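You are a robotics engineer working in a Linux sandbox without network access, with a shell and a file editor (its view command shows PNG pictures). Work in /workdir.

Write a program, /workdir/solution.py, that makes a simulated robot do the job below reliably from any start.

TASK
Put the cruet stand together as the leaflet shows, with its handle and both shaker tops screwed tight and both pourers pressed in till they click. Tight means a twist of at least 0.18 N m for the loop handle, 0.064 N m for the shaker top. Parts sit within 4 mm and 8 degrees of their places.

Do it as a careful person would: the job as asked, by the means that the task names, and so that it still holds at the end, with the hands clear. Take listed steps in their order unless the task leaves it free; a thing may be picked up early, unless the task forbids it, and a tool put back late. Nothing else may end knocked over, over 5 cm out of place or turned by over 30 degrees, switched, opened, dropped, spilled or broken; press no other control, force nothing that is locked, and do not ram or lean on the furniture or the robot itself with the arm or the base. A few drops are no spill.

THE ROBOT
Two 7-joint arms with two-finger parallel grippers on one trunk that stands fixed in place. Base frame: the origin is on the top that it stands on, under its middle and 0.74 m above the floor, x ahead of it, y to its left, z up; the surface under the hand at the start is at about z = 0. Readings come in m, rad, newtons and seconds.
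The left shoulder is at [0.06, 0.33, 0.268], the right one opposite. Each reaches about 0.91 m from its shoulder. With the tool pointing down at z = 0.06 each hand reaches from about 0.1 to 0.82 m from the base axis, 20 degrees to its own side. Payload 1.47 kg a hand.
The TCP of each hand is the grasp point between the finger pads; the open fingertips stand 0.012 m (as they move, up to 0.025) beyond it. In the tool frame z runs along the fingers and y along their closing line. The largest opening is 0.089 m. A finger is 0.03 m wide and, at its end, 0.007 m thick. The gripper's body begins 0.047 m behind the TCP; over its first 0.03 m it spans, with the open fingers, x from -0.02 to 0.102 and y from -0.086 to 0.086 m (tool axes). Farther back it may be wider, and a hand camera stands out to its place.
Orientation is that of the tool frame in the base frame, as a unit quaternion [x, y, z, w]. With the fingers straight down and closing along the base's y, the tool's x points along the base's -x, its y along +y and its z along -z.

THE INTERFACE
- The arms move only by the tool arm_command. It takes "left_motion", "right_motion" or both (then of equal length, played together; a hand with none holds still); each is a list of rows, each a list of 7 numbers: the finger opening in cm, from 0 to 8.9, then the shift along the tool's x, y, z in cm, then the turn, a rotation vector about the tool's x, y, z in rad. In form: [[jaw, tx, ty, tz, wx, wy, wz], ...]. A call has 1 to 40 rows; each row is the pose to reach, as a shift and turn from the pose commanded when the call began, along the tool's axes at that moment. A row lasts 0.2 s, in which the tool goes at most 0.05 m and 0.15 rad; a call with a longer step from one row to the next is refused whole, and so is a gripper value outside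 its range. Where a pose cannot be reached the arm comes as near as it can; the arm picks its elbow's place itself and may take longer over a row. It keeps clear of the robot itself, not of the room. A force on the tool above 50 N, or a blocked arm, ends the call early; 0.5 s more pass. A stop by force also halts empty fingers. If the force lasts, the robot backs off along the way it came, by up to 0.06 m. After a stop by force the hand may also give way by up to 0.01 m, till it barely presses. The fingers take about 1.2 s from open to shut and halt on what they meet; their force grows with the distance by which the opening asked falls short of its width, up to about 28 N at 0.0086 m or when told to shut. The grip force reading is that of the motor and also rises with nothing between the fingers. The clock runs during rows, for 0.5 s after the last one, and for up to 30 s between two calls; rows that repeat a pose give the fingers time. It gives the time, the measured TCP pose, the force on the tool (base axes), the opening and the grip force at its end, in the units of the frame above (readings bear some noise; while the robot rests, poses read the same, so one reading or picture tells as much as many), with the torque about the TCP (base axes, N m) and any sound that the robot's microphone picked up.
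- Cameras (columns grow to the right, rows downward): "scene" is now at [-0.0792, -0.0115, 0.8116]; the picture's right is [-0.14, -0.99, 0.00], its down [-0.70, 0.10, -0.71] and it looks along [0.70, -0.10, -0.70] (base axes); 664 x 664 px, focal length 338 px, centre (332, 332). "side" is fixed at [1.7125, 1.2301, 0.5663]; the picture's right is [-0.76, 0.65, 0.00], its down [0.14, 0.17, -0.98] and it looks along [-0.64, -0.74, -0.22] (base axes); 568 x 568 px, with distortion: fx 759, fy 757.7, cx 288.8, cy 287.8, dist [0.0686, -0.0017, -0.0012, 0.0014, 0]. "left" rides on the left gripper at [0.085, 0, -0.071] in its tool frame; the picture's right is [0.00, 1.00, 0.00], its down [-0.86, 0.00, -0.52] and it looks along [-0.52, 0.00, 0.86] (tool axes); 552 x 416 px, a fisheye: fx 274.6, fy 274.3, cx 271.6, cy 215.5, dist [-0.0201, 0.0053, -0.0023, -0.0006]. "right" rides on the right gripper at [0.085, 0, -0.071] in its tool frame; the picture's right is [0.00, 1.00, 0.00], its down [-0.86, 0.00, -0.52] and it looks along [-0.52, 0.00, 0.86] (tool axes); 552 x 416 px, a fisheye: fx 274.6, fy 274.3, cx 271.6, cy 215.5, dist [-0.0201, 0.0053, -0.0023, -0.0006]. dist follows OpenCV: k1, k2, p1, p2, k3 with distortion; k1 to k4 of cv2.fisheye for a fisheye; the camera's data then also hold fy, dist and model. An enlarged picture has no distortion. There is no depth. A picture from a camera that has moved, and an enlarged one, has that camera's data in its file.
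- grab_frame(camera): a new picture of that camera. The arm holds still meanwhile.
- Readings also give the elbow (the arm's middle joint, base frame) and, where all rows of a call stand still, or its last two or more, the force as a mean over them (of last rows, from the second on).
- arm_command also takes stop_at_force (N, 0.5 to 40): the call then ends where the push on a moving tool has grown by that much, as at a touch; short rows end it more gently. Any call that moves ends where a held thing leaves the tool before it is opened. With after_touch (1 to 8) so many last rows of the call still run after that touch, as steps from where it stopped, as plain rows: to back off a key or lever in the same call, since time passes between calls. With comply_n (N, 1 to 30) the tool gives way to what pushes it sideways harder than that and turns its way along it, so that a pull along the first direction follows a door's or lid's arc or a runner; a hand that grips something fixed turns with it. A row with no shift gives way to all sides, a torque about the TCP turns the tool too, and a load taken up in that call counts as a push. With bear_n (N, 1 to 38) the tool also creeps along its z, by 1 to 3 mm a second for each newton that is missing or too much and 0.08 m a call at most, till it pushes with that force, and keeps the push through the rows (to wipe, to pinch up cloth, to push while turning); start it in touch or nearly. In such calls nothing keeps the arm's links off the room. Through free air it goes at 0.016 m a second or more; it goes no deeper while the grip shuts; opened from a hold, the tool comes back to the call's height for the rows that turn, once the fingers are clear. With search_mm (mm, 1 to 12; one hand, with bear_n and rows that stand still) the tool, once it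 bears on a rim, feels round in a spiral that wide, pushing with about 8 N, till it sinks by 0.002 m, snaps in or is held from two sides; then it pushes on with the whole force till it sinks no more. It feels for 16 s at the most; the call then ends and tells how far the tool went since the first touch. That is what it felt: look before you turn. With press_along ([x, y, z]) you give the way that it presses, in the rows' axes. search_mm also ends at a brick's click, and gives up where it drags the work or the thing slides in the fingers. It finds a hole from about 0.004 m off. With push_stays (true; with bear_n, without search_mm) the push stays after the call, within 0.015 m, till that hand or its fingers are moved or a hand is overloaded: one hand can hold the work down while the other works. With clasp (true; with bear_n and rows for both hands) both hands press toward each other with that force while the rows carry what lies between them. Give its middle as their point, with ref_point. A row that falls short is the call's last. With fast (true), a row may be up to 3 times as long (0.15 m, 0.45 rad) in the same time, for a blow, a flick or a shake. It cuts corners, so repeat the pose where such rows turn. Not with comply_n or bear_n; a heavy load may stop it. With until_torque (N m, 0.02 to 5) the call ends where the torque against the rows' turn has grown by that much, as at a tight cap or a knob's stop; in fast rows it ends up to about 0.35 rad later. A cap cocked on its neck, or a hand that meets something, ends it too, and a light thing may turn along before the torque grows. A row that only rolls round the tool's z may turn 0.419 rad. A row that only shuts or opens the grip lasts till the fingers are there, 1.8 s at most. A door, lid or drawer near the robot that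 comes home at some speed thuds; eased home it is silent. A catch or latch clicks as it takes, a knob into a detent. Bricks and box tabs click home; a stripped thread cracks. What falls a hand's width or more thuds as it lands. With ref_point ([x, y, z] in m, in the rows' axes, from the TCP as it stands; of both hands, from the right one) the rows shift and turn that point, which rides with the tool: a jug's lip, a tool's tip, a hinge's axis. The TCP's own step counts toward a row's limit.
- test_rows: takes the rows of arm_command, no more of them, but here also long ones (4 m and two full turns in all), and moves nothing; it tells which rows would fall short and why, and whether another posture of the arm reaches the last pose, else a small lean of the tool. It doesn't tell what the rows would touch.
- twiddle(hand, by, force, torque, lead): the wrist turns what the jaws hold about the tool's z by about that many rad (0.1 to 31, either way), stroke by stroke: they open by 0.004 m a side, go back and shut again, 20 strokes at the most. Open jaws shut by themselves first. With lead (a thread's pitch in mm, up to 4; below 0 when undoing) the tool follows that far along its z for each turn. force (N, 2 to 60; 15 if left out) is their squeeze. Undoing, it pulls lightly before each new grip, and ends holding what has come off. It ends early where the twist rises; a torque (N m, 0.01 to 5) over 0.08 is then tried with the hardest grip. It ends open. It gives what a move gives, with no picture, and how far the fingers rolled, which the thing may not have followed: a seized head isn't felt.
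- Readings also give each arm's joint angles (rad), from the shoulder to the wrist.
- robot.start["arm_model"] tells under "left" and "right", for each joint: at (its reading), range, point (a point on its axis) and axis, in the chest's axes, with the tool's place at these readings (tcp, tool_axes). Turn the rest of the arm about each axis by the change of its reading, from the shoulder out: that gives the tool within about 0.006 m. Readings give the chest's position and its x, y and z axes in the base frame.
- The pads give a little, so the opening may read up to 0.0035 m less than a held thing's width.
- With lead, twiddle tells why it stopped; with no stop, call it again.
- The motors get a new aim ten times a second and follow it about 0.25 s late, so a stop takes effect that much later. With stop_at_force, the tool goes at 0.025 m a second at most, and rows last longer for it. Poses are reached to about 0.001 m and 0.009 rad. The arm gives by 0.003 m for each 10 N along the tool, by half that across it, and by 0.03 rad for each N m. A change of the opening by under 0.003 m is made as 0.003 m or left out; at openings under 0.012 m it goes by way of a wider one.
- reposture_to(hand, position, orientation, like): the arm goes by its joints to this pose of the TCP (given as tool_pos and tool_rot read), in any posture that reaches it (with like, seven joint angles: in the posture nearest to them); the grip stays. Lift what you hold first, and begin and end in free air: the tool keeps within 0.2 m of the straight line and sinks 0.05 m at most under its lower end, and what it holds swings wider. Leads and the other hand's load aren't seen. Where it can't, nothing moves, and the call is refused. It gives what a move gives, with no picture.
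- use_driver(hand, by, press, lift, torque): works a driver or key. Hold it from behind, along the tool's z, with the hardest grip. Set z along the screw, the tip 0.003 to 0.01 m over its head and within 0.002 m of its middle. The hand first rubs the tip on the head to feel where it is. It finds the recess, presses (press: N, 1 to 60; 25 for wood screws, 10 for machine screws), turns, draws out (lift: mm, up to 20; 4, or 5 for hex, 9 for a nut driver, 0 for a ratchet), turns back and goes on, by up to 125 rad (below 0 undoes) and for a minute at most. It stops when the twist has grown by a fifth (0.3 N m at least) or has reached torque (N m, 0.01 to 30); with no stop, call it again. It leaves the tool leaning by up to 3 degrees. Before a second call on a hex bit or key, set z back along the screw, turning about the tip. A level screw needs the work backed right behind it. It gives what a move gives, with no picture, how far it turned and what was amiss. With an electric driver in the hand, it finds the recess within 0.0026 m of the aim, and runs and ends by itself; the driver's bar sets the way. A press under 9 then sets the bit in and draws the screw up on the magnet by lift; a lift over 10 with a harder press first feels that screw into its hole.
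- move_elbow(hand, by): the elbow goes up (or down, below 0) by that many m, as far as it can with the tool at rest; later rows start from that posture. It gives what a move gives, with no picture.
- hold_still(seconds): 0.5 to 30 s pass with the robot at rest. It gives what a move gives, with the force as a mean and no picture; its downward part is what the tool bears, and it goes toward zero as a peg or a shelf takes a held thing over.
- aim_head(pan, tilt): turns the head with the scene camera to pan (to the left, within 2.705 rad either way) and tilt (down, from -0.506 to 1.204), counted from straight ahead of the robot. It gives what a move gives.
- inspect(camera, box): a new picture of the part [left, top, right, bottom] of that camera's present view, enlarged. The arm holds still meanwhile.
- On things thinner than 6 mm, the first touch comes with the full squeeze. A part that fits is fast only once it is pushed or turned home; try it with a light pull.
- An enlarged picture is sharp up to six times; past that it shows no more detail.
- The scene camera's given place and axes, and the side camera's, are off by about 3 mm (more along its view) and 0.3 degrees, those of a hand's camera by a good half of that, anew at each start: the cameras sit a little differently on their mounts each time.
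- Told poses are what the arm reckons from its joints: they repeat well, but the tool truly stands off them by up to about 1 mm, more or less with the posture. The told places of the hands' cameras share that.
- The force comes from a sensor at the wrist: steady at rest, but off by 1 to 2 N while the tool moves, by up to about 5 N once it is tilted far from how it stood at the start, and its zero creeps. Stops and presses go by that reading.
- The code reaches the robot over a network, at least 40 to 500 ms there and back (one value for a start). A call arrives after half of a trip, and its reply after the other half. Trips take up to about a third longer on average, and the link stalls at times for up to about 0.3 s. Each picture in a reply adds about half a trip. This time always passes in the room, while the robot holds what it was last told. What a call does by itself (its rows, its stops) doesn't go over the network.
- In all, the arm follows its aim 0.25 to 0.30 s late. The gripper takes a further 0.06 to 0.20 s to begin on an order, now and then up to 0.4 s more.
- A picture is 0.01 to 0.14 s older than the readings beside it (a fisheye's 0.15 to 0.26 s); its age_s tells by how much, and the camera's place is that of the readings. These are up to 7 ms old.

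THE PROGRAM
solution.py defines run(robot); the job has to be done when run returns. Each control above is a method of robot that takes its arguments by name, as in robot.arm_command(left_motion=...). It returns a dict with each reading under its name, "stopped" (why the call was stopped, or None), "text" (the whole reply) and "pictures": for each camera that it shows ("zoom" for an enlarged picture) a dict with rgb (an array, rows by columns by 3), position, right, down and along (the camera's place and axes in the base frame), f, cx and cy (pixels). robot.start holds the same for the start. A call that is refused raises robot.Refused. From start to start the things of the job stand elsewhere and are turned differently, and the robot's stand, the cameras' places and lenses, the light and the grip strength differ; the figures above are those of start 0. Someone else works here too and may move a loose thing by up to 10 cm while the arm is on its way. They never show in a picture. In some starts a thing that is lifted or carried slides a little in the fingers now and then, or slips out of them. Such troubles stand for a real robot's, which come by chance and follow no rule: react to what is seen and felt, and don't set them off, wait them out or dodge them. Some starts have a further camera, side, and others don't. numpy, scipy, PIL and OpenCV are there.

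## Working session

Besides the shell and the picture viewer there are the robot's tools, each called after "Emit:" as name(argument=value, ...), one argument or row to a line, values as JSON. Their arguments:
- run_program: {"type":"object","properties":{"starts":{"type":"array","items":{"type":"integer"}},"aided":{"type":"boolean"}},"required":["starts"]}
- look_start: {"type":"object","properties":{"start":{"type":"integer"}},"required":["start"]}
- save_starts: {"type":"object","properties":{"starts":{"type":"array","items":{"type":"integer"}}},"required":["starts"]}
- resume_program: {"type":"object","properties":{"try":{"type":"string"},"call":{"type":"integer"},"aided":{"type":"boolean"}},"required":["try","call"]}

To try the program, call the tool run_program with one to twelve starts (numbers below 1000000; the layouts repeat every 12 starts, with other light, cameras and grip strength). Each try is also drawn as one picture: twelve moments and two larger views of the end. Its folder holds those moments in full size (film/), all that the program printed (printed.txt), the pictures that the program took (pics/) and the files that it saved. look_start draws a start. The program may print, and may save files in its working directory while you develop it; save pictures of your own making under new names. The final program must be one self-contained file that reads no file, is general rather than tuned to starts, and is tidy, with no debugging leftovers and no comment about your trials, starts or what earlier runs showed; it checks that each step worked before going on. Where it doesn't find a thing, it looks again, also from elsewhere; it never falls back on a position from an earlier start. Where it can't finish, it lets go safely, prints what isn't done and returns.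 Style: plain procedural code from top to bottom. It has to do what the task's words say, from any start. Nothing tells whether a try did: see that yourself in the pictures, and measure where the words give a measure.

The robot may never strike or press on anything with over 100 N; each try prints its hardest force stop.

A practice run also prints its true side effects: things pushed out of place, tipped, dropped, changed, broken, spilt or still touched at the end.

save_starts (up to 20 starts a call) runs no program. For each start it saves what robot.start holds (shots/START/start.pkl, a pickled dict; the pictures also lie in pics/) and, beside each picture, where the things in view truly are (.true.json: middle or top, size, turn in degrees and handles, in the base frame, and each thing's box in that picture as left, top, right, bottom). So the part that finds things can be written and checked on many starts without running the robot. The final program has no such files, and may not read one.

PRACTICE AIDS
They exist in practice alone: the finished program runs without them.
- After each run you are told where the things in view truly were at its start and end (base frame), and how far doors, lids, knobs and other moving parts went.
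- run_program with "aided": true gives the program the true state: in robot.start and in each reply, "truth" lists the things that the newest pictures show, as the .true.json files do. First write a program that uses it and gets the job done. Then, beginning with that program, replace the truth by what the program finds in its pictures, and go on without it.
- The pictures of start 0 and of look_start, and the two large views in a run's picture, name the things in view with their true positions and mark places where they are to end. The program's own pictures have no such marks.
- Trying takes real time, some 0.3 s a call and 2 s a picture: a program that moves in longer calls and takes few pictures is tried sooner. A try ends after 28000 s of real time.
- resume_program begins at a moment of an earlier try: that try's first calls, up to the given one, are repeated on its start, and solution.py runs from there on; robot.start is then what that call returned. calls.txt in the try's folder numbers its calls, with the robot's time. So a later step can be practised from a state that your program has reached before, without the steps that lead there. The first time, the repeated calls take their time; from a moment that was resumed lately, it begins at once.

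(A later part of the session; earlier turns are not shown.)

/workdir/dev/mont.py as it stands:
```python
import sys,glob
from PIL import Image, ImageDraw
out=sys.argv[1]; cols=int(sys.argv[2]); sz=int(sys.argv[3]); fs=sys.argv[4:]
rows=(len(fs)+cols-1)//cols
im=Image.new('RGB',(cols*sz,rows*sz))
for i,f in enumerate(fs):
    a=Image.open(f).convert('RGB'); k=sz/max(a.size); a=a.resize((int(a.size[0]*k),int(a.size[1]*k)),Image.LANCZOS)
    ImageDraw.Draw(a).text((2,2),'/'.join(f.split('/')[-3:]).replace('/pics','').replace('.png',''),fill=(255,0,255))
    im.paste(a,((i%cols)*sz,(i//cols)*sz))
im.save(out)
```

View /tmp/m.png

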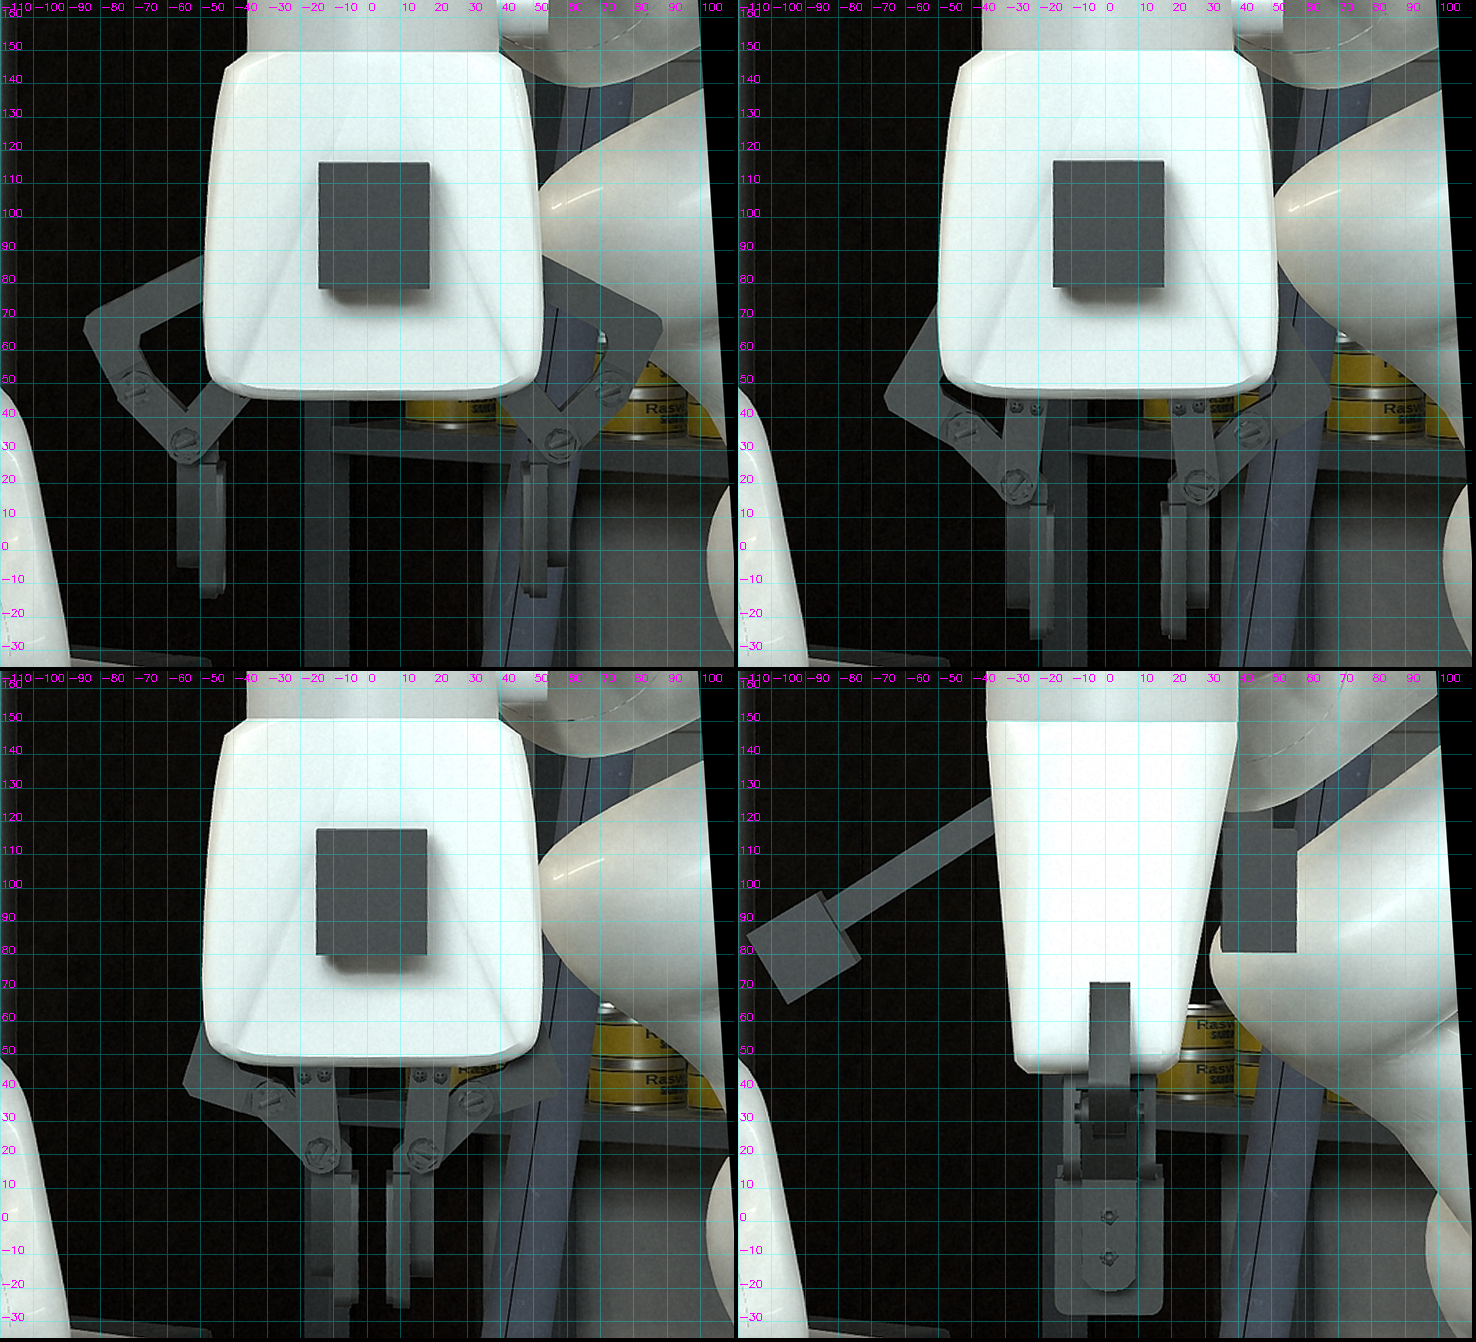

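View /tmp/m2.png

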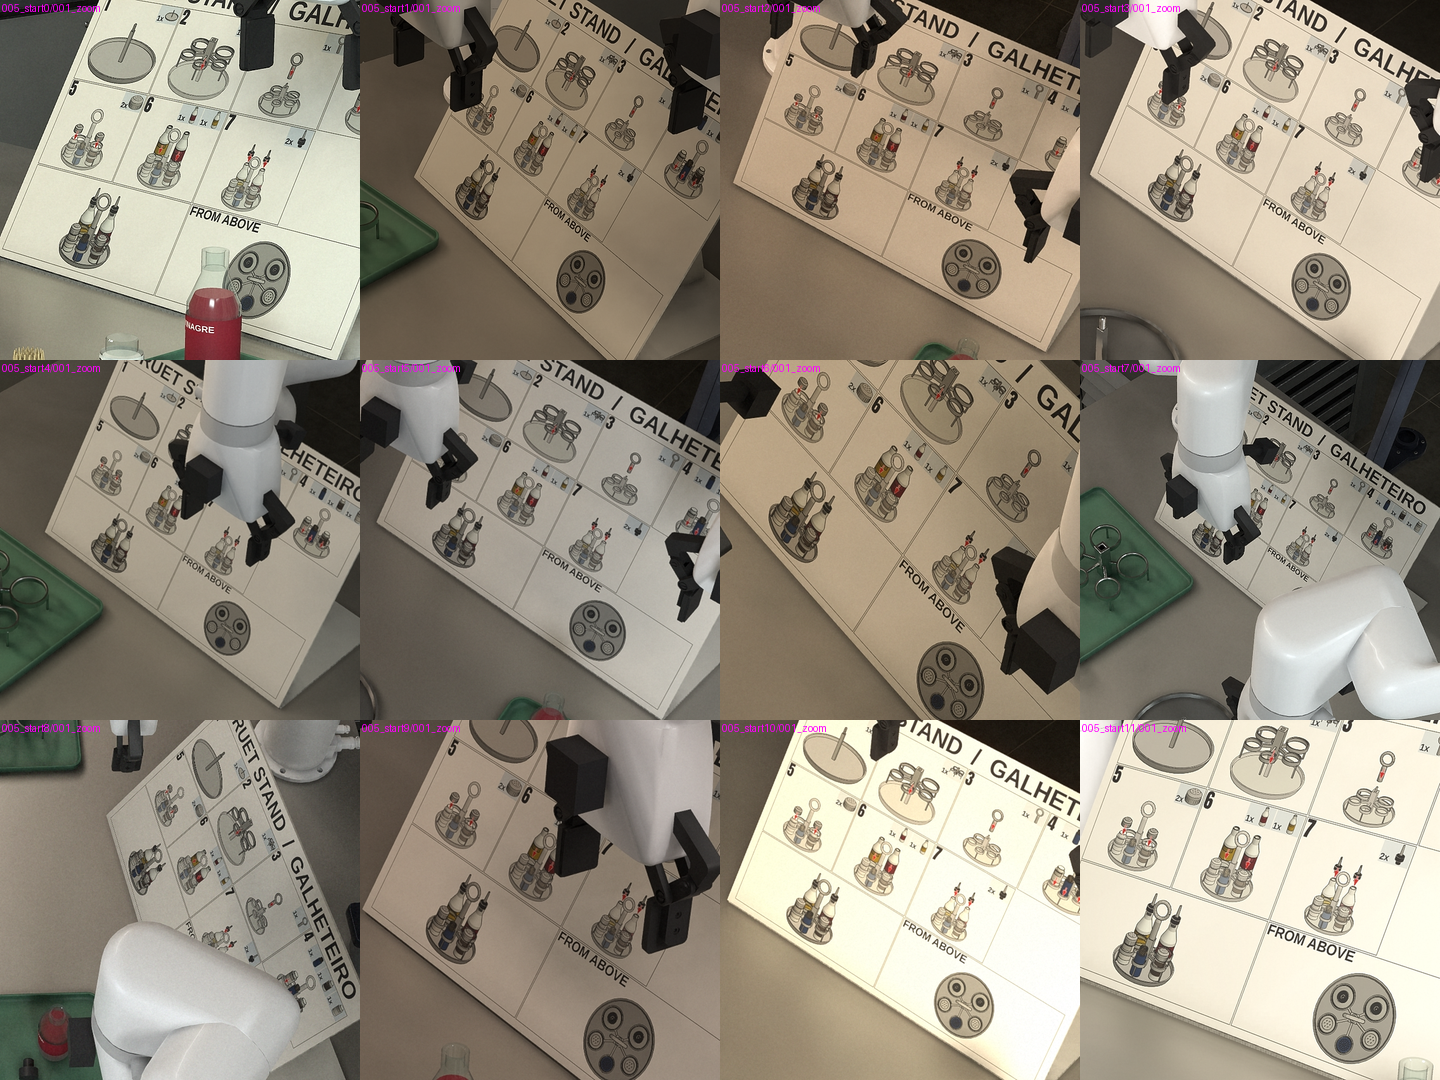

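```bash
cd /workdir; cat > dev/lib1.py <<'EOF'
import numpy as np, re
from scipy.spatial.transform import Rotation as Rot
S={'aim':{}, 'jaw':{'left':8.9,'right':8.9}}
D=np.diag([-1.,1,-1]); SH={'left':np.array([0.06,0.33,0.268]),'right':np.array([0.06,-0.33,0.268])}
def ori(yaw,pitch=0,roll=0):
    return Rot.from_euler('z',yaw).as_matrix()@D@Rot.from_euler('XY',[roll,pitch]).as_matrix()
def angles(R):
    a=Rot.from_matrix(R@D).as_euler('ZXY'); return np.array([a[0],a[2],-a[1]])
def wrap(a): return (a+np.pi)%(2*np.pi)-np.pi
def unwrap(h,p,yaw):
    az=np.arctan2(p[1]-SH[h][1],p[0]-SH[h][0]); c=az+(np.pi if h=='left' else -np.pi)
    return c+wrap(yaw-c)
def call(name,**k):
    r=getattr(S['robot'],name)(**k)
    if 'left_tool_pos' in r: S['r']=r
    return r
def pose(h):
    r=S['r']; return np.array(r[h+'_tool_pos']), Rot.from_quat(r[h+'_tool_rot']).as_matrix()
def brief(h,r,tag=''):
    extra=[l for l in r['text'].split('\n') if not re.match(r'(time|left_|right_|chest|head|left joints|right joints)',l)]
    p,R=pose(h)
    print(f"{r['time']:.1f} {tag} {h[0]} p{np.round(p*1000,1).tolist()} a{np.round(np.degrees(angles(R)),1).tolist()} F{r[h+'_ft_force']} T{r[h+'_ft_torque']} w{r[h+'_gripper_width']} g{r[h+'_gripper_force']}", r['stopped'] or '', *extra)
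def send(h,poses,jaw=None,tag='',**k):
    p0,R0=S['aim'][h]
    if jaw is None: jaw=S['jaw'][h]
    S['jaw'][h]=jaw
    rows=[[float(jaw),*map(float,R0.T@(p-p0)*100),*map(float,Rot.from_matrix(R0.T@R).as_rotvec())] for p,R in poses]
    r=call('arm_command',**{h+'_motion':rows},**k)
    free=not r['stopped'] and not ({'bear_n','comply_n'}&set(k)) and np.linalg.norm(pose(h)[0]-poses[-1][0])<0.002
    S['aim'][h]=poses[-1] if free else pose(h)
    brief(h,r,tag); return r
def move(h,p,R=None,jaw=None,step=0.03,turn=0.13,tag='move',**k):
    p0,R0=S['aim'][h]; p=np.array(p,float); R=R0 if R is None else R
    a0,a1=angles(R0),angles(R); 
    if Rot.from_matrix(R0.T@R).magnitude()<0.3: a1[0]=a0[0]+wrap(a1[0]-a0[0])
    else: a0[0]=unwrap(h,p0,a0[0]); a1[0]=unwrap(h,p,a1[0])
    n=int(max(1,np.ceil(np.linalg.norm(p-p0)/step),np.ceil(np.linalg.norm(a1-a0)/turn)))
    poses=[(p0+(p-p0)*i/n,ori(*(a0+(a1-a0)*i/n))) for i in range(1,n+1)]
    if not k: poses.append(poses[-1])
    while poses:
        m=min(len(poses),22 if np.linalg.norm(a1-a0)>2.8 else 40)
        r=send(h,poses[:m],jaw,tag,**k); poses=poses[m:]
        if r['stopped']: break
    return r
def grip(h,jaw): return send(h,[S['aim'][h]]*2,jaw,'grip')
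def truth(name=None,cam='scene'):
    r=call('grab_frame',camera=cam); out=[t for t in r['truth'] if name is None or name in t['name']]
    for t in out: print('   TRUTH',{k:v for k,v in t.items() if k not in('box','size')})
    return out
def begin(robot):
    S['robot']=robot; S['r']=robot.start
    for h in ('left','right'):
        S['aim'][h]=pose(h); w=robot.start[h+'_gripper_width']
        S['jaw'][h]=0 if robot.start[h+'_gripper_force']>8 else min(8.9,w*100)
def proj(cam,P):
    d=np.array(P,float)-cam['position']; x,y,z=d@cam['right'],d@cam['down'],d@cam['along']
    if cam.get('model')=='fisheye':
        rr=np.hypot(x,y); th=np.arctan2(rr,z); k=cam['dist']
        td=th*(1+k[0]*th**2+k[1]*th**4+k[2]*th**6+k[3]*th**8)
        return np.array([cam['cx']+cam['f']*td*x/rr,cam['cy']+cam['fy']*td*y/rr])
    return np.array([cam['cx']+cam['f']*x/z,cam['cy']+cam.get('fy',cam['f'])*y/z])
def zoom(h,P,size):
    if h in('left','right'):
        p,R=pose(h); cam=dict(position=p+R@[0.085,0,-0.071],right=R@[0,1,0],down=R@[-0.856,0,-0.517],along=R@[-0.517,0,0.856],f=274.6,fy=274.3,cx=271.6,cy=215.5,model='fisheye',dist=[-0.02,0.005,0,0]); H,W=416,552
    else:
        if h not in S: S[h]=call('grab_frame',camera=h)['pictures'][h]
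        cam=S[h]; H,W=cam['rgb'].shape[:2]
    u,v=proj(cam,P); half=min(H/2-1,cam['f']*size/np.linalg.norm(np.array(P)-cam['position']))
    u=np.clip(u,half,W-half); v=np.clip(v,half,H-half)
    return call('inspect',camera=h,box=[int(u-half),int(v-half),int(u+half),int(v+half)])
EOF
python3 - <<'EOF'
import sys; sys.path.insert(0,'/workdir/dev')
from lib1 import *
print(angles(ori(0.5,0.3,0.1)), ori(0,0.5)[:,2])
EOF
cat dev/lib1.py > solution.py; cat >> solution.py <<'EOF'
def run(robot):
    begin(robot); T={t['name']:t for t in robot.start['truth']}
    h='right'
    move('left',[0.4,0.35,0.3],ori(1.0))
    d=np.array(T['cruet stand dish']['centre'][:2]); dy=np.radians(T['cruet stand dish']['yaw'])
    y0=dy-np.pi/2
    move(h,[*d,0.16],ori(y0),4)
    zoom(h,[*d,0.03],0.1)
    move(h,[*d,0.075],step=0.02)
    grip(h,0)
    move(h,[*d,0.085],step=0.005)
    r=call('hold_still',seconds=1); print(r['text'])
    d2=np.array([0.49,-0.09]); y1=y0+np.radians(15)
    move(h,[*d2,0.085],ori(y1),step=0.01)
    move(h,[*d2,0.07],step=0.002,stop_at_force=3)
    grip(h,4); move(h,[*d2,0.2])
    t=truth('dish')[0]
    c=T['ring carrier']; cy=np.radians(c['yaw']); cc=np.array(c['centre'][:2])+0.0085*np.array([-np.sin(cy),np.cos(cy)])
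    move(h,[*cc,0.16],ori(cy-np.pi),4)
    zoom(h,[*cc,0.04],0.08)
    move(h,[*cc,0.072],step=0.02)
    grip(h,0)
    move(h,[*cc,0.18],step=0.015)
    zoom(h,[*cc,0.15],0.08)
    truth('carrier')
    # toothpick ring (carrier -y) towards azimuth about 110 deg
    py=np.radians(t['yaw']); cands=[py+k*np.pi/2 for k in range(4)]
    ny=min(cands,key=lambda a:abs(wrap(a-np.pi/2-np.radians(110))))
    d2=np.array(t['centre'][:2]); print('carrier yaw',np.degrees(ny))
    move(h,[*d2,0.18],ori(cy-np.pi+wrap(ny-cy)))
    zoom('side',[*d2,0.1],0.1)
EOF
```

```text
[0.5 0.3 0.1] [-0.47942554  0.         -0.87758256]
```

Emit:
run_program(
  starts=[3],
  aided=true,
)

```text
start 3: the program ran to its end; ended at 35 s after 22 calls; force stops 0; side effects: cruet rings is still touched; picture: runs/006_start3/film.png
truly, at the start (base frame, m): cruet stand dish middle [0.522, -0.132, 0.044], turned 4.0 degrees; ring carrier middle [0.448, -0.5, 0.038], turned 91.0 degrees; oil cruet middle [0.601, -0.443, 0.059], turned 91.0 degrees; vinegar cruet middle [0.447, 0.105, 0.059], turned 90.0 degrees; salt shaker middle [0.547, 0.105, 0.035], turned 90.0 degrees; pepper shaker middle [0.602, -0.523, 0.035], turned 91.0 degrees; toothpick holder middle [0.637, 0.1, 0.038], turned 90.0 degrees; loop handle middle [0.543, -0.599, 0.052], turned 91.0 degrees; pourer middle [0.543, 0.19, 0.016], turned -87.0 degrees; pourer middle [0.451, 0.175, 0.016], turned 150.0 degrees; shaker top middle [0.599, 0.204, 0.013], turned -80.0 degrees; shaker top middle [0.484, 0.338, 0.009], turned -84.0 degrees; cruet leaflet middle [0.227, -0.126, 0.133], turned 88.0 degrees; right cruet tray middle [0.547, 0.175, 0.008], turned 90.0 degrees
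truly, at the end (base frame, m): cruet stand dish middle [0.49, -0.09, 0.044], turned 19.0 degrees; ring carrier middle [0.487, -0.083, 0.147], turned -162.0 degrees; oil cruet middle [0.601, -0.443, 0.059], turned 91.0 degrees; vinegar cruet middle [0.447, 0.105, 0.059], turned 90.0 degrees; salt shaker middle [0.547, 0.105, 0.035], turned 90.0 degrees; pepper shaker middle [0.602, -0.523, 0.035], turned 91.0 degrees; toothpick holder middle [0.637, 0.1, 0.038], turned 90.0 degrees; loop handle middle [0.543, -0.599, 0.052], turned 91.0 degrees; pourer middle [0.543, 0.19, 0.016], turned -87.0 degrees; pourer middle [0.451, 0.175, 0.016], turned 150.0 degrees; shaker top middle [0.599, 0.204, 0.013], turned -80.0 degrees; shaker top middle [0.484, 0.338, 0.009], turned -84.0 degrees; cruet leaflet middle [0.227, -0.126, 0.133], turned 88.0 degrees; red staff t-shirt middle [0.513, 0.487, 0.044], its own corners (two of the hem, then the upper outer ends) [[0.521, 0.392, 0.005], [0.494, 0.497, 0.002], [0.642, 0.406, 0.012], [0.453, 0.417, 0.001]], the middle of its top edge [0.545, 0.597, 0.005], 12% lying open; right cruet tray middle [0.547, 0.175, 0.008], turned 90.0 degrees
.9] a[-85.9, -0.1, 0.1] F[0.3, -0.2, -4.6] T[0.03, 0.05, -0.01] w0.008 g27.9 
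time: 12.7
left_tool_pos: [0.399, 0.3507, 0.3001]
left_tool_rot: [-0.481, 0.877, -0.001, -0.002]
left_ft_force: [-0.2, -0.8, 0.9]
left_mean force: [-0.18, -0.65, 0.71]
left_ft_torque: [0.11, -0.04, -0.01]
left_gripper_width: 0.0887
left_gripper_force: 0.0
left_joint angles: [0.4, -0.515, -0.368, 2.279, -0.178, 1.353, -2.023]
left_elbow: [-0.0258, 0.3869, 0.5469]
right_tool_pos: [0.5213, -0.1318, 0.0847]
right_tool_rot: [0.682, 0.731, -0.002, -0.001]
right_ft_force: [0.2, -0.2, -4.5]
right_mean force: [0.31, -0.25, -4.53]
right_ft_torque: [0.03, 0.03, -0.02]
right_gripper_width: 0.008
right_gripper_force: 27.3
right_joint angles: [1.155, 0.426, -0.791, 2.077, 0.419, 0.805, -1.531]
right_elbow: [0.1569, -0.2029, 0.5189]
chest position: [-0.0002, 0.0001, 0.2681]
chest axes: [[1.0, 0.0, -0.0001], [0.0, 1.0, 0.0], [0.0001, 0.0, 1.0]]
head pan, tilt: [-0.134, 0.942]
14.7 move r p[489.3, -90.2, 84.7] a[-71.0, -0.1, 0.1] F[0.4, -0.6, -4.5] T[0.09, 0.06, -0.01] w0.008 g28.0 
16.9 move r p[489.3, -89.8, 74.6] a[-71.0, -0.1, 0.1] F[0.1, 0.0, -2.7] T[0.03, 0.02, 0.01] w0.008 g28.1 stopped in row 8 (right hand): the force on the tool changed by as much as was asked; the commanded pose now lies on the row's line, as far along as the tool got stopped in row 8 (right hand): the force on the tool changed by as much as was asked; the commanded pose now lies on the row's line, as far along as the tool got
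18.3 grip r p[489.2, -89.8, 74.6] a[-71.0, -0.1, 0.1] F[0.1, -0.2, 0.2] T[0.03, 0.01, 0.0] w0.0396 g0.0 
20.2 move r p[490.2, -90.8, 199.9] a[-71.2, -0.1, 0.1] F[0.1, -0.3, 0.3] T[0.03, 0.02, -0.01] w0.0396 g0.1 
   TRUTH {'name': 'cruet stand dish', 'centre': [0.49, -0.09, 0.044], 'yaw': 19.0, 'tilt': 0, 'foot_top_z': [0.0, 0.088]}
24.1 move r p[440.0, -500.9, 160.0] a[-89.0, 0.2, -0.0] F[0.4, -0.1, 0.4] T[0.01, 0.06, 0.0] w0.0396 g0.1 
26.1 move r p[440.3, -500.4, 71.6] a[-88.9, 0.1, 0.1] F[0.2, -0.4, 0.2] T[0.05, 0.03, 0.0] w0.0396 g0.1 
28.0 grip r p[440.3, -500.4, 71.6] a[-89.0, 0.1, 0.1] F[0.6, -0.5, 0.3] T[0.09, 0.08, -0.01] w0.018 g27.8 
30.5 move r p[440.1, -500.6, 179.7] a[-88.9, 0.2, -0.0] F[0.5, -0.2, -1.3] T[0.02, 0.07, -0.01] w0.018 g28.4 
   TRUTH {'name': 'ring carrier', 'centre': [0.448, -0.5, 0.146], 'yaw': 91.0, 'tilt': 0, 'foot_top_z': [0.112, 0.18]}
carrier yaw 199.0
34.7 move r p[490.3, -89.8, 180.0] a[18.9, -0.1, -0.3] F[-0.1, -0.2, -1.2] T[0.03, -0.01, -0.01] w0.018 g27.9
```

```bash
cd /workdir; cat dev/lib1.py > solution.py; cat >> solution.py <<'EOF'
def run(robot):
    begin(robot); h='right'; d=np.array([0.490,-0.090])
    move(h,[*d,0.160],step=0.01)
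    move(h,[*d,0.145],step=0.002,stop_at_force=4)
    move(h,[*d,0.13],step=0.002,stop_at_force=4)
    move(h,[*d,0.065],step=0.004,stop_at_force=6)
    truth('carrier')
    grip(h,4); move(h,[*d,0.2])
    zoom(h,[*d,0.04],0.1)
    T={t['name']:t for t in truth()}
    c=T['loop handle']; cy=np.radians(c['yaw']); cc=np.array(c['centre'][:2])
    move(h,[*cc,0.2],ori(cy-np.pi),4)
    zoom(h,[*cc,0.06],0.06)
    move(h,[*cc,0.076],step=0.02)
    grip(h,0)
    move(h,[*cc,0.2],step=0.015)
    zoom(h,[*cc,0.17],0.06)
    truth('handle')
    move(h,[*d,0.2],ori(0.1))
    move(h,[*d,0.166],step=0.01)
    zoom(h,[*d,0.09],0.04)
    zoom('side',[*d,0.1],0.1)
    move(h,[*d,0.14],step=0.001,stop_at_force=4)
    truth('handle')
EOF
```

```text
(no output)
```

Emit:
resume_program(
  try="006_start3",
  call=22,
  aided=true,
)

```text
start 3: the program ran to its end; ended at 71 s after 23 calls; force stops 0; side effects: cruet handle is still touched; picture: runs/007_start3/film.png
truly, at the start (base frame, m): cruet stand dish middle [0.522, -0.132, 0.044], turned 4.0 degrees; ring carrier middle [0.448, -0.5, 0.038], turned 91.0 degrees; oil cruet middle [0.601, -0.443, 0.059], turned 91.0 degrees; vinegar cruet middle [0.447, 0.105, 0.059], turned 90.0 degrees; salt shaker middle [0.547, 0.105, 0.035], turned 90.0 degrees; pepper shaker middle [0.602, -0.523, 0.035], turned 91.0 degrees; toothpick holder middle [0.637, 0.1, 0.038], turned 90.0 degrees; loop handle middle [0.543, -0.599, 0.052], turned 91.0 degrees; pourer middle [0.543, 0.19, 0.016], turned -87.0 degrees; pourer middle [0.451, 0.175, 0.016], turned 150.0 degrees; shaker top middle [0.599, 0.204, 0.013], turned -80.0 degrees; shaker top middle [0.484, 0.338, 0.009], turned -84.0 degrees; cruet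 leaflet middle [0.227, -0.126, 0.133], turned 88.0 degrees; right cruet tray middle [0.547, 0.175, 0.008], turned 90.0 degrees
truly, at the end (base frame, m): cruet stand dish middle [0.489, -0.091, 0.044], turned 19.0 degrees; ring carrier middle [0.487, -0.084, 0.04], turned -161.0 degrees; oil cruet middle [0.601, -0.443, 0.059], turned 91.0 degrees; vinegar cruet middle [0.447, 0.105, 0.059], turned 90.0 degrees; salt shaker middle [0.547, 0.105, 0.035], turned 90.0 degrees; pepper shaker middle [0.602, -0.523, 0.035], turned 91.0 degrees; toothpick holder middle [0.637, 0.1, 0.038], turned 90.0 degrees; loop handle middle [0.489, -0.091, 0.126], turned -174.0 degrees; pourer middle [0.543, 0.19, 0.016], turned -87.0 degrees; pourer middle [0.451, 0.175, 0.016], turned 150.0 degrees; shaker top middle [0.599, 0.204, 0.013], turned -80.0 degrees; shaker top middle [0.484, 0.338, 0.009], turned -84.0 degrees; cruet leaflet middle [0.227, -0.126, 0.133], turned 88.0 degrees; right cruet tray middle [0.547, 0.175, 0.008], turned 90.0 degrees; red staff t-shirt middle [0.513, 0.487, 0.044], its own corners (two of the hem, then the upper outer ends) [[0.521, 0.392, 0.005], [0.494, 0.497, 0.002], [0.642, 0.406, 0.012], [0.453, 0.417, 0.001]], the middle of its top edge [0.545, 0.597, 0.005], 12% lying open
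2]}
   TRUTH {'name': 'loop handle', 'centre': [0.543, -0.599, 0.052], 'yaw': 91.0, 'tilt': 0, 'foot_top_z': [0.004, 0.1]}
   TRUTH {'name': 'pourer', 'centre': [0.543, 0.19, 0.016], 'yaw': -87.0, 'tilt': 90, 'foot_top_z': [0.004, 0.028]}
   TRUTH {'name': 'pourer', 'centre': [0.451, 0.175, 0.016], 'yaw': 150.0, 'tilt': 90, 'foot_top_z': [0.004, 0.028]}
   TRUTH {'name': 'shaker top', 'centre': [0.599, 0.204, 0.013], 'yaw': -80.0, 'tilt': 0, 'foot_top_z': [0.004, 0.022]}
   TRUTH {'name': 'shaker top', 'centre': [0.484, 0.338, 0.009], 'yaw': -84.0, 'tilt': 0, 'foot_top_z': [0.0, 0.018]}
   TRUTH {'name': 'cruet leaflet', 'centre': [0.227, -0.126, 0.133], 'yaw': 88.0, 'tilt': 0, 'foot_top_z': [0.0, 0.265]}
   TRUTH {'name': 'red staff t-shirt', 'centre': [0.513, 0.487, 0.044], 'corners': [[0.442, 0.396, 0.003], [0.66, 0.422, 0.007], [0.614, 0.571, 0.002], [0.437, 0.55, 0.061]], 'top_z': 0.144, 'own_corners': [[0.521, 0.392, 0.005], [0.494, 0.497, 0.002], [0.642, 0.406, 0.012], [0.453, 0.417, 0.001]], 'lies_open': 0.12, 'neck': [0.545, 0.597, 0.005]}
   TRUTH {'name': 'right cruet tray', 'centre': [0.547, 0.175, 0.008], 'yaw': 90.0, 'tilt': 0, 'foot_top_z': [0.0, 0.016]}
53.3 move r p[541.9, -599.1, 202.3] a[-89.2, -0.2, 0.0] F[0.2, -0.5, 0.5] T[0.07, 0.04, 0.01] w0.0396 g0.0 
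55.8 move r p[542.8, -598.5, 76.3] a[-89.1, -0.2, 0.1] F[0.3, -0.1, 0.0] T[0.01, 0.04, 0.0] w0.0396 g0.0 
57.6 grip r p[543.1, -599.0, 78.3] a[-89.1, -0.3, -0.2] F[0.1, 0.1, 3.3] T[0.01, 0.0, -0.01] w0.008 g27.7 
60.3 move r p[542.9, -599.2, 198.1] a[-89.1, -0.2, 0.0] F[0.2, 0.0, -0.9] T[0.0, 0.03, 0.0] w0.008 g27.6 
   TRUTH {'name': 'loop handle', 'centre': [0.543, -0.599, 0.172], 'yaw': 91.0, 'tilt': 0, 'foot_top_z': [0.124, 0.219]}
65.1 move r p[490.0, -90.4, 198.4] a[5.4, 0.2, -0.1] F[0.2, -0.3, -1.0] T[0.04, 0.03, 0.0] w0.008 g27.8 
66.7 move r p[490.1, -90.3, 164.6] a[6.0, 0.2, -0.1] F[0.3, 0.1, -0.7] T[-0.02, 0.05, 0.0] w0.008 g28.0 
70.7 move r p[489.9, -90.1, 152.0] a[6.0, 0.2, -0.1] F[-2.3, 0.1, -1.3] T[0.01, -0.01, 0.0] w0.008 g27.9 stopped in row 14 (right hand): the force on the tool changed by as much as was asked; the commanded pose now lies on the row's line, as far along as the tool got stopped in row 14 (right hand): the force on the tool changed by as much as was asked; the commanded pose now lies on the row's line, as far along as the tool got
   TRUTH {'name': 'loop handle', 'centre': [0.489, -0.091, 0.126], 'yaw': -174.0, 'tilt': 0, 'foot_top_z': [0.078, 0.174]}
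```

```bash
cd /workdir; grep -v TRUTH runs/007_start3/printed.txt | cut -c1-170 | head -9; python3 dev/mont.py /tmp/m.png 3 450 $(ls runs/006_start3/pics/*zoom.png | tail -2 | head -1) $(ls runs/007_start3/pics/*zoom.png | tail -5); tail -3 runs/007_start3/calls.txt
```

```text
36.5 move r p[489.9, -90.7, 160.0] a[19.2, -0.0, -0.2] F[0.3, -0.5, -1.1] T[0.07, 0.05, -0.01] w0.018 g27.9 
38.8 move r p[490.2, -90.2, 145.0] a[19.3, -0.0, -0.2] F[0.2, -0.1, -1.2] T[0.01, 0.02, 0.01] w0.018 g27.3 
41.0 move r p[489.7, -90.3, 129.5] a[19.2, -0.0, -0.2] F[0.2, 0.0, -1.3] T[0.01, 0.03, 0.0] w0.018 g28.4 
45.0 move r p[490.1, -90.4, 73.2] a[19.2, -0.1, -0.3] F[0.2, 0.1, 0.6] T[0.03, 0.0, -0.03] w0.018 g28.3 stopped in row 17 (right hand): the force on the tool changed by a
46.7 grip r p[490.1, -90.4, 73.2] a[19.2, -0.1, -0.3] F[0.1, -0.3, 0.5] T[0.04, 0.02, 0.0] w0.0396 g0.1 
48.5 move r p[489.7, -89.7, 200.4] a[19.2, -0.1, -0.3] F[0.5, 0.0, 0.1] T[0.01, 0.08, -0.01] w0.0396 g0.1 
53.3 move r p[541.9, -599.1, 202.3] a[-89.2, -0.2, 0.0] F[0.2, -0.5, 0.5] T[0.07, 0.04, 0.01] w0.0396 g0.0 
55.8 move r p[542.8, -598.5, 76.3] a[-89.1, -0.2, 0.1] F[0.3, -0.1, 0.0] T[0.01, 0.04, 0.0] w0.0396 g0.0 
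57.6 grip r p[543.1, -599.0, 78.3] a[-89.1, -0.3, -0.2] F[0.1, 0.1, 3.3] T[0.01, 0.0, -0.01] w0.008 g27.7 
43 67.2 s inspect
44 70.7 s arm_command
45 70.9 s grab_frame
```

View /tmp/m.png

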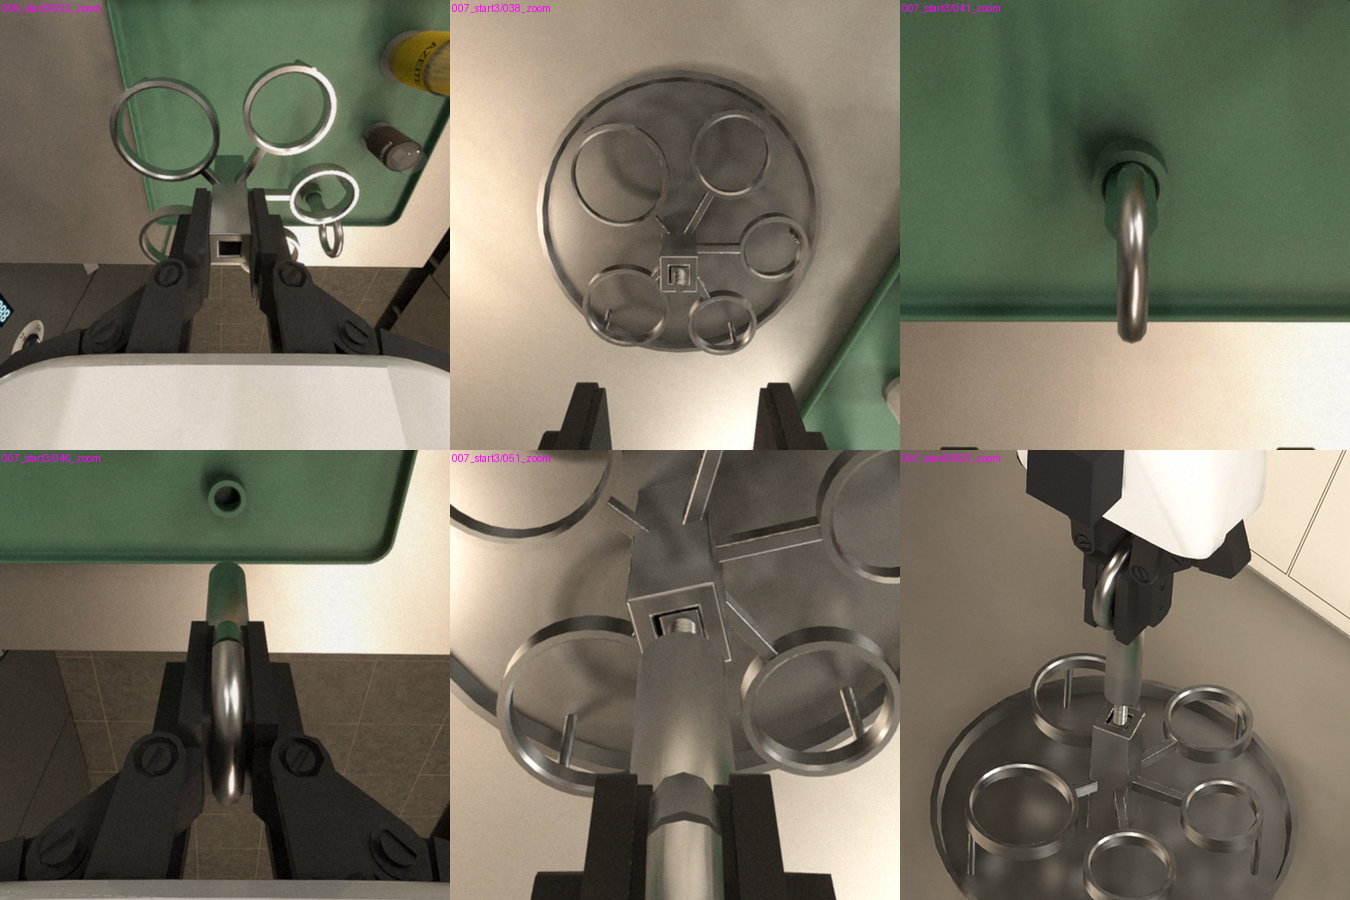

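```bash
cd /workdir; python3 - <<'EOF'
s=open('dev/lib1.py').read()
s=s.replace(""" and not ({'bear_n','comply_n'}&set(k)) and np.linalg.norm(pose(h)[0]-poses[-1][0])<0.002""",""" and not ({'bear_n','comply_n'}&set(k))""")
s=s.replace("""r['stopped'] or '', *extra)""","""(r['stopped'] or '')[:110], *[e[:230] for e in extra if e!=r['stopped']])""")
s=s.replace("""    for t in out: print('   TRUTH',{k:v for k,v in t.items() if k not in('box','size')})""","""    if name:
        for t in out: print('   TRUTH',*[v for k,v in t.items() if k not in('box','size')])""")
s+='''
def spin(h,ang,per=0.2,jaw=None,tag='spin',**k):
    n=int(np.ceil(abs(ang)/per)); jaw=S['jaw'][h] if jaw is None else jaw; S['jaw'][h]=jaw
    r=call('arm_command',**{h+'_motion':[[float(jaw),0,0,0,0,0,float(ang*i/n)] for i in range(1,n+1)]},**k)
    S['aim'][h]=pose(h); brief(h,r,tag); return r
'''
open('dev/lib1.py','w').write(s)
EOF
cat dev/lib1.py > solution.py; cat >> solution.py <<'EOF'
def run(robot):
    begin(robot); h='right'
    for k in range(3):
        for i in range(3):
            r=spin(h,np.pi/3,bear_n=8,until_torque=0.1)
            if r['stopped']: break
        truth('handle'); truth('dish')
        if r['stopped']: break
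        grip(h,3); spin(h,-np.pi,0.4); grip(h,0)
    print(r['text'])
EOF
```

```text
(no output)
```

Emit:
resume_program(
  try="007_start3",
  call=45,
  aided=true,
)

```text
start 3: the program ran to its end; ended at 108 s after 24 calls; force stops 0; side effects: cruet handle is still touched; picture: runs/008_start3/film.png
truly, at the start (base frame, m): cruet stand dish middle [0.522, -0.132, 0.044], turned 4.0 degrees; ring carrier middle [0.448, -0.5, 0.038], turned 91.0 degrees; oil cruet middle [0.601, -0.443, 0.059], turned 91.0 degrees; vinegar cruet middle [0.447, 0.105, 0.059], turned 90.0 degrees; salt shaker middle [0.547, 0.105, 0.035], turned 90.0 degrees; pepper shaker middle [0.602, -0.523, 0.035], turned 91.0 degrees; toothpick holder middle [0.637, 0.1, 0.038], turned 90.0 degrees; loop handle middle [0.543, -0.599, 0.052], turned 91.0 degrees; pourer middle [0.543, 0.19, 0.016], turned -87.0 degrees; pourer middle [0.451, 0.175, 0.016], turned 150.0 degrees; shaker top middle [0.599, 0.204, 0.013], turned -80.0 degrees; shaker top middle [0.484, 0.338, 0.009], turned -84.0 degrees; cruet leaflet middle [0.227, -0.126, 0.133], turned 88.0 degrees; right cruet tray middle [0.547, 0.175, 0.008], turned 90.0 degrees
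truly, at the end (base frame, m): cruet stand dish middle [0.491, -0.089, 0.044], turned 15.0 degrees; ring carrier middle [0.489, -0.082, 0.04], turned -164.0 degrees; oil cruet middle [0.601, -0.443, 0.059], turned 91.0 degrees; vinegar cruet middle [0.447, 0.105, 0.059], turned 90.0 degrees; salt shaker middle [0.547, 0.105, 0.035], turned 90.0 degrees; pepper shaker middle [0.602, -0.523, 0.035], turned 91.0 degrees; toothpick holder middle [0.637, 0.1, 0.038], turned 90.0 degrees; loop handle middle [0.491, -0.089, 0.126], turned 173.0 degrees; pourer middle [0.543, 0.19, 0.016], turned -87.0 degrees; pourer middle [0.451, 0.175, 0.016], turned 150.0 degrees; shaker top middle [0.599, 0.204, 0.013], turned -80.0 degrees; shaker top middle [0.484, 0.338, 0.009], turned -84.0 degrees; cruet leaflet middle [0.227, -0.126, 0.133], turned 88.0 degrees; right cruet tray middle [0.547, 0.175, 0.008], turned 90.0 degrees; red staff t-shirt middle [0.513, 0.487, 0.044], its own corners (two of the hem, then the upper outer ends) [[0.521, 0.392, 0.005], [0.494, 0.497, 0.002], [0.642, 0.406, 0.012], [0.453, 0.417, 0.001]], the middle of its top edge [0.545, 0.597, 0.005], 12% lying open
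148.8] a[6.0, -0.1, -0.1] F[-1.5, 4.0, 1.6] T[-0.02, 0.04, -0.02] w0.0121 g28.0 
85.3 spin r p[489.7, -85.9, 148.4] a[-54.0, 0.4, -0.2] F[-3.1, 4.9, 7.4] T[0.15, 0.15, 0.02] w0.0121 g28.1 
87.2 spin r p[491.2, -86.0, 148.4] a[-114.0, 0.8, -0.1] F[-2.1, 4.6, 8.2] T[0.16, 0.12, 0.02] w0.0121 g28.0 
89.1 spin r p[492.0, -87.3, 148.2] a[-174.2, 0.1, 0.6] F[-0.6, 3.0, 8.5] T[0.09, 0.01, 0.02] w0.0121 g28.1 
   TRUTH loop handle [0.491, -0.088, 0.125] 0.0 0 [0.077, 0.173]
   TRUTH cruet stand dish [0.491, -0.088, 0.044] 16.0 0 [0.0, 0.088]
91.3 grip r p[492.0, -87.3, 148.3] a[-174.2, 0.1, 0.6] F[0.3, -0.1, 0.2] T[0.02, 0.04, -0.01] w0.0296 g0.0 
93.5 spin r p[490.4, -89.8, 142.2] a[5.8, -0.1, -0.1] F[0.2, 0.6, 0.2] T[-0.01, 0.03, -0.01] w0.0299 g0.3 
95.2 grip r p[489.9, -87.5, 142.1] a[5.8, -0.1, -0.2] F[-0.3, 3.3, 0.2] T[0.09, 0.06, -0.01] w0.0156 g27.8 
97.5 spin r p[490.2, -86.7, 141.9] a[-54.0, 0.2, -0.2] F[-2.4, 2.8, 7.7] T[0.12, 0.09, 0.03] w0.0156 g27.7 
99.4 spin r p[491.1, -86.7, 141.8] a[-114.0, 0.6, 0.0] F[0.1, 3.3, 6.7] T[0.15, 0.17, 0.02] w0.0156 g27.8 
101.3 spin r p[491.6, -87.6, 141.6] a[-174.2, 0.3, 0.4] F[-0.4, 2.2, 7.0] T[0.07, -0.06, 0.03] w0.0156 g27.4 
   TRUTH loop handle [0.491, -0.088, 0.125] -7.0 0 [0.077, 0.173]
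   TRUTH cruet stand dish [0.491, -0.088, 0.044] 16.0 0 [0.0, 0.088]
103.5 grip r p[491.6, -87.5, 141.6] a[-174.2, 0.3, 0.4] F[-0.1, -0.2, 0.3] T[0.02, -0.01, 0.0] w0.0299 g0.2 
105.8 spin r p[489.9, -89.6, 136.6] a[5.8, 0.1, -0.1] F[0.1, 0.2, 0.3] T[0.04, 0.03, 0.0] w0.0299 g0.1 
107.5 grip r p[489.3, -88.9, 136.8] a[5.8, -0.0, -0.2] F[-1.1, 3.0, 0.5] T[0.07, -0.03, -0.02] w0.0156 g28.0 
time: 101.3
left_tool_pos: [0.3991, 0.3505, 0.3]
left_tool_rot: [-0.481, 0.877, -0.001, -0.002]
left_ft_force: [-0.2, -0.9, 1.0]
left_ft_torque: [0.13, -0.04, 0.0]
left_gripper_width: 0.0887
left_gripper_force: 0.0
left_joint angles: [0.4, -0.515, -0.368, 2.279, -0.178, 1.353, -2.023]
left_elbow: [-0.0258, 0.3868, 0.547]
right_tool_pos: [0.4916, -0.0876, 0.1416]
right_tool_rot: [0.999, 0.051, 0.002, -0.004]
right_ft_force: [-0.4, 2.2, 7.0]
right_ft_torque: [0.07, -0.06, 0.03]
right_gripper_width: 0.0156
right_gripper_force: 27.4
right_joint angles: [0.696, 0.185, -0.194, 2.08, 0.052, 0.874, 0.372]
right_elbow: [0.1469, -0.2712, 0.5472]
right joints allow a turn about the tool's z of: [2.793, -3.491]
chest position: [-0.0002, 0.0001, 0.2681]
chest axes: [[1.0, 0.0, 0.0001], [0.0, 1.0, 0.0], [-0.0001, 0.0, 1.0]]
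head pan, tilt: [-0.134, 0.942]
```

```bash
cd /workdir; cut -c1-200 runs/008_start3/printed.txt | head -9
```

```text
72.8 spin r p[489.7, -90.7, 151.8] a[-54.3, 0.1, 0.1] F[-6.0, -4.8, 8.0] T[-0.05, 0.12, 0.03] w0.008 g27.9 
74.7 spin r p[488.9, -90.5, 151.6] a[-114.1, 0.0, 0.3] F[-6.8, -2.8, 6.5] T[0.01, 0.21, 0.03] w0.008 g27.3 
76.5 spin r p[489.5, -86.8, 151.5] a[-173.9, 0.0, 0.2] F[-4.2, 2.3, 4.9] T[0.1, 0.01, 0.03] w0.008 g28.4 
   TRUTH loop handle [0.491, -0.087, 0.125] 6.0 0 [0.077, 0.173]
   TRUTH cruet stand dish [0.491, -0.087, 0.044] 16.0 0 [0.0, 0.088]
78.8 grip r p[489.5, -86.8, 151.5] a[-174.0, 0.0, 0.2] F[0.1, -0.3, 0.1] T[0.04, 0.03, 0.0] w0.0296 g0.0 
81.0 spin r p[490.0, -89.5, 148.4] a[5.8, 0.0, -0.0] F[-0.2, 0.9, 0.4] T[0.04, -0.01, -0.02] w0.0299 g0.3 
82.7 grip r p[489.0, -87.6, 148.8] a[6.0, -0.1, -0.1] F[-1.5, 4.0, 1.6] T[-0.02, 0.04, -0.02] w0.0121 g28.0 
85.3 spin r p[489.7, -85.9, 148.4] a[-54.0, 0.4, -0.2] F[-3.1, 4.9, 7.4] T[0.15, 0.15, 0.02] w0.0121 g28.1 
```

```bash
cd /workdir; cat dev/lib1.py > solution.py; cat >> solution.py <<'EOF'
def run(robot):
    begin(robot); h='right'
    for k in range(6):
        r=call('twiddle',hand=h,by=6.28,lead=1,torque=0.2,force=20); brief(h,r,'tw')
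        truth('handle'); truth('dish')
        if r['stopped']: break
    print(r['text'][-600:])
    zoom('side',[0.49,-0.09,0.1],0.06)
EOF
```

```text
(no output)
```

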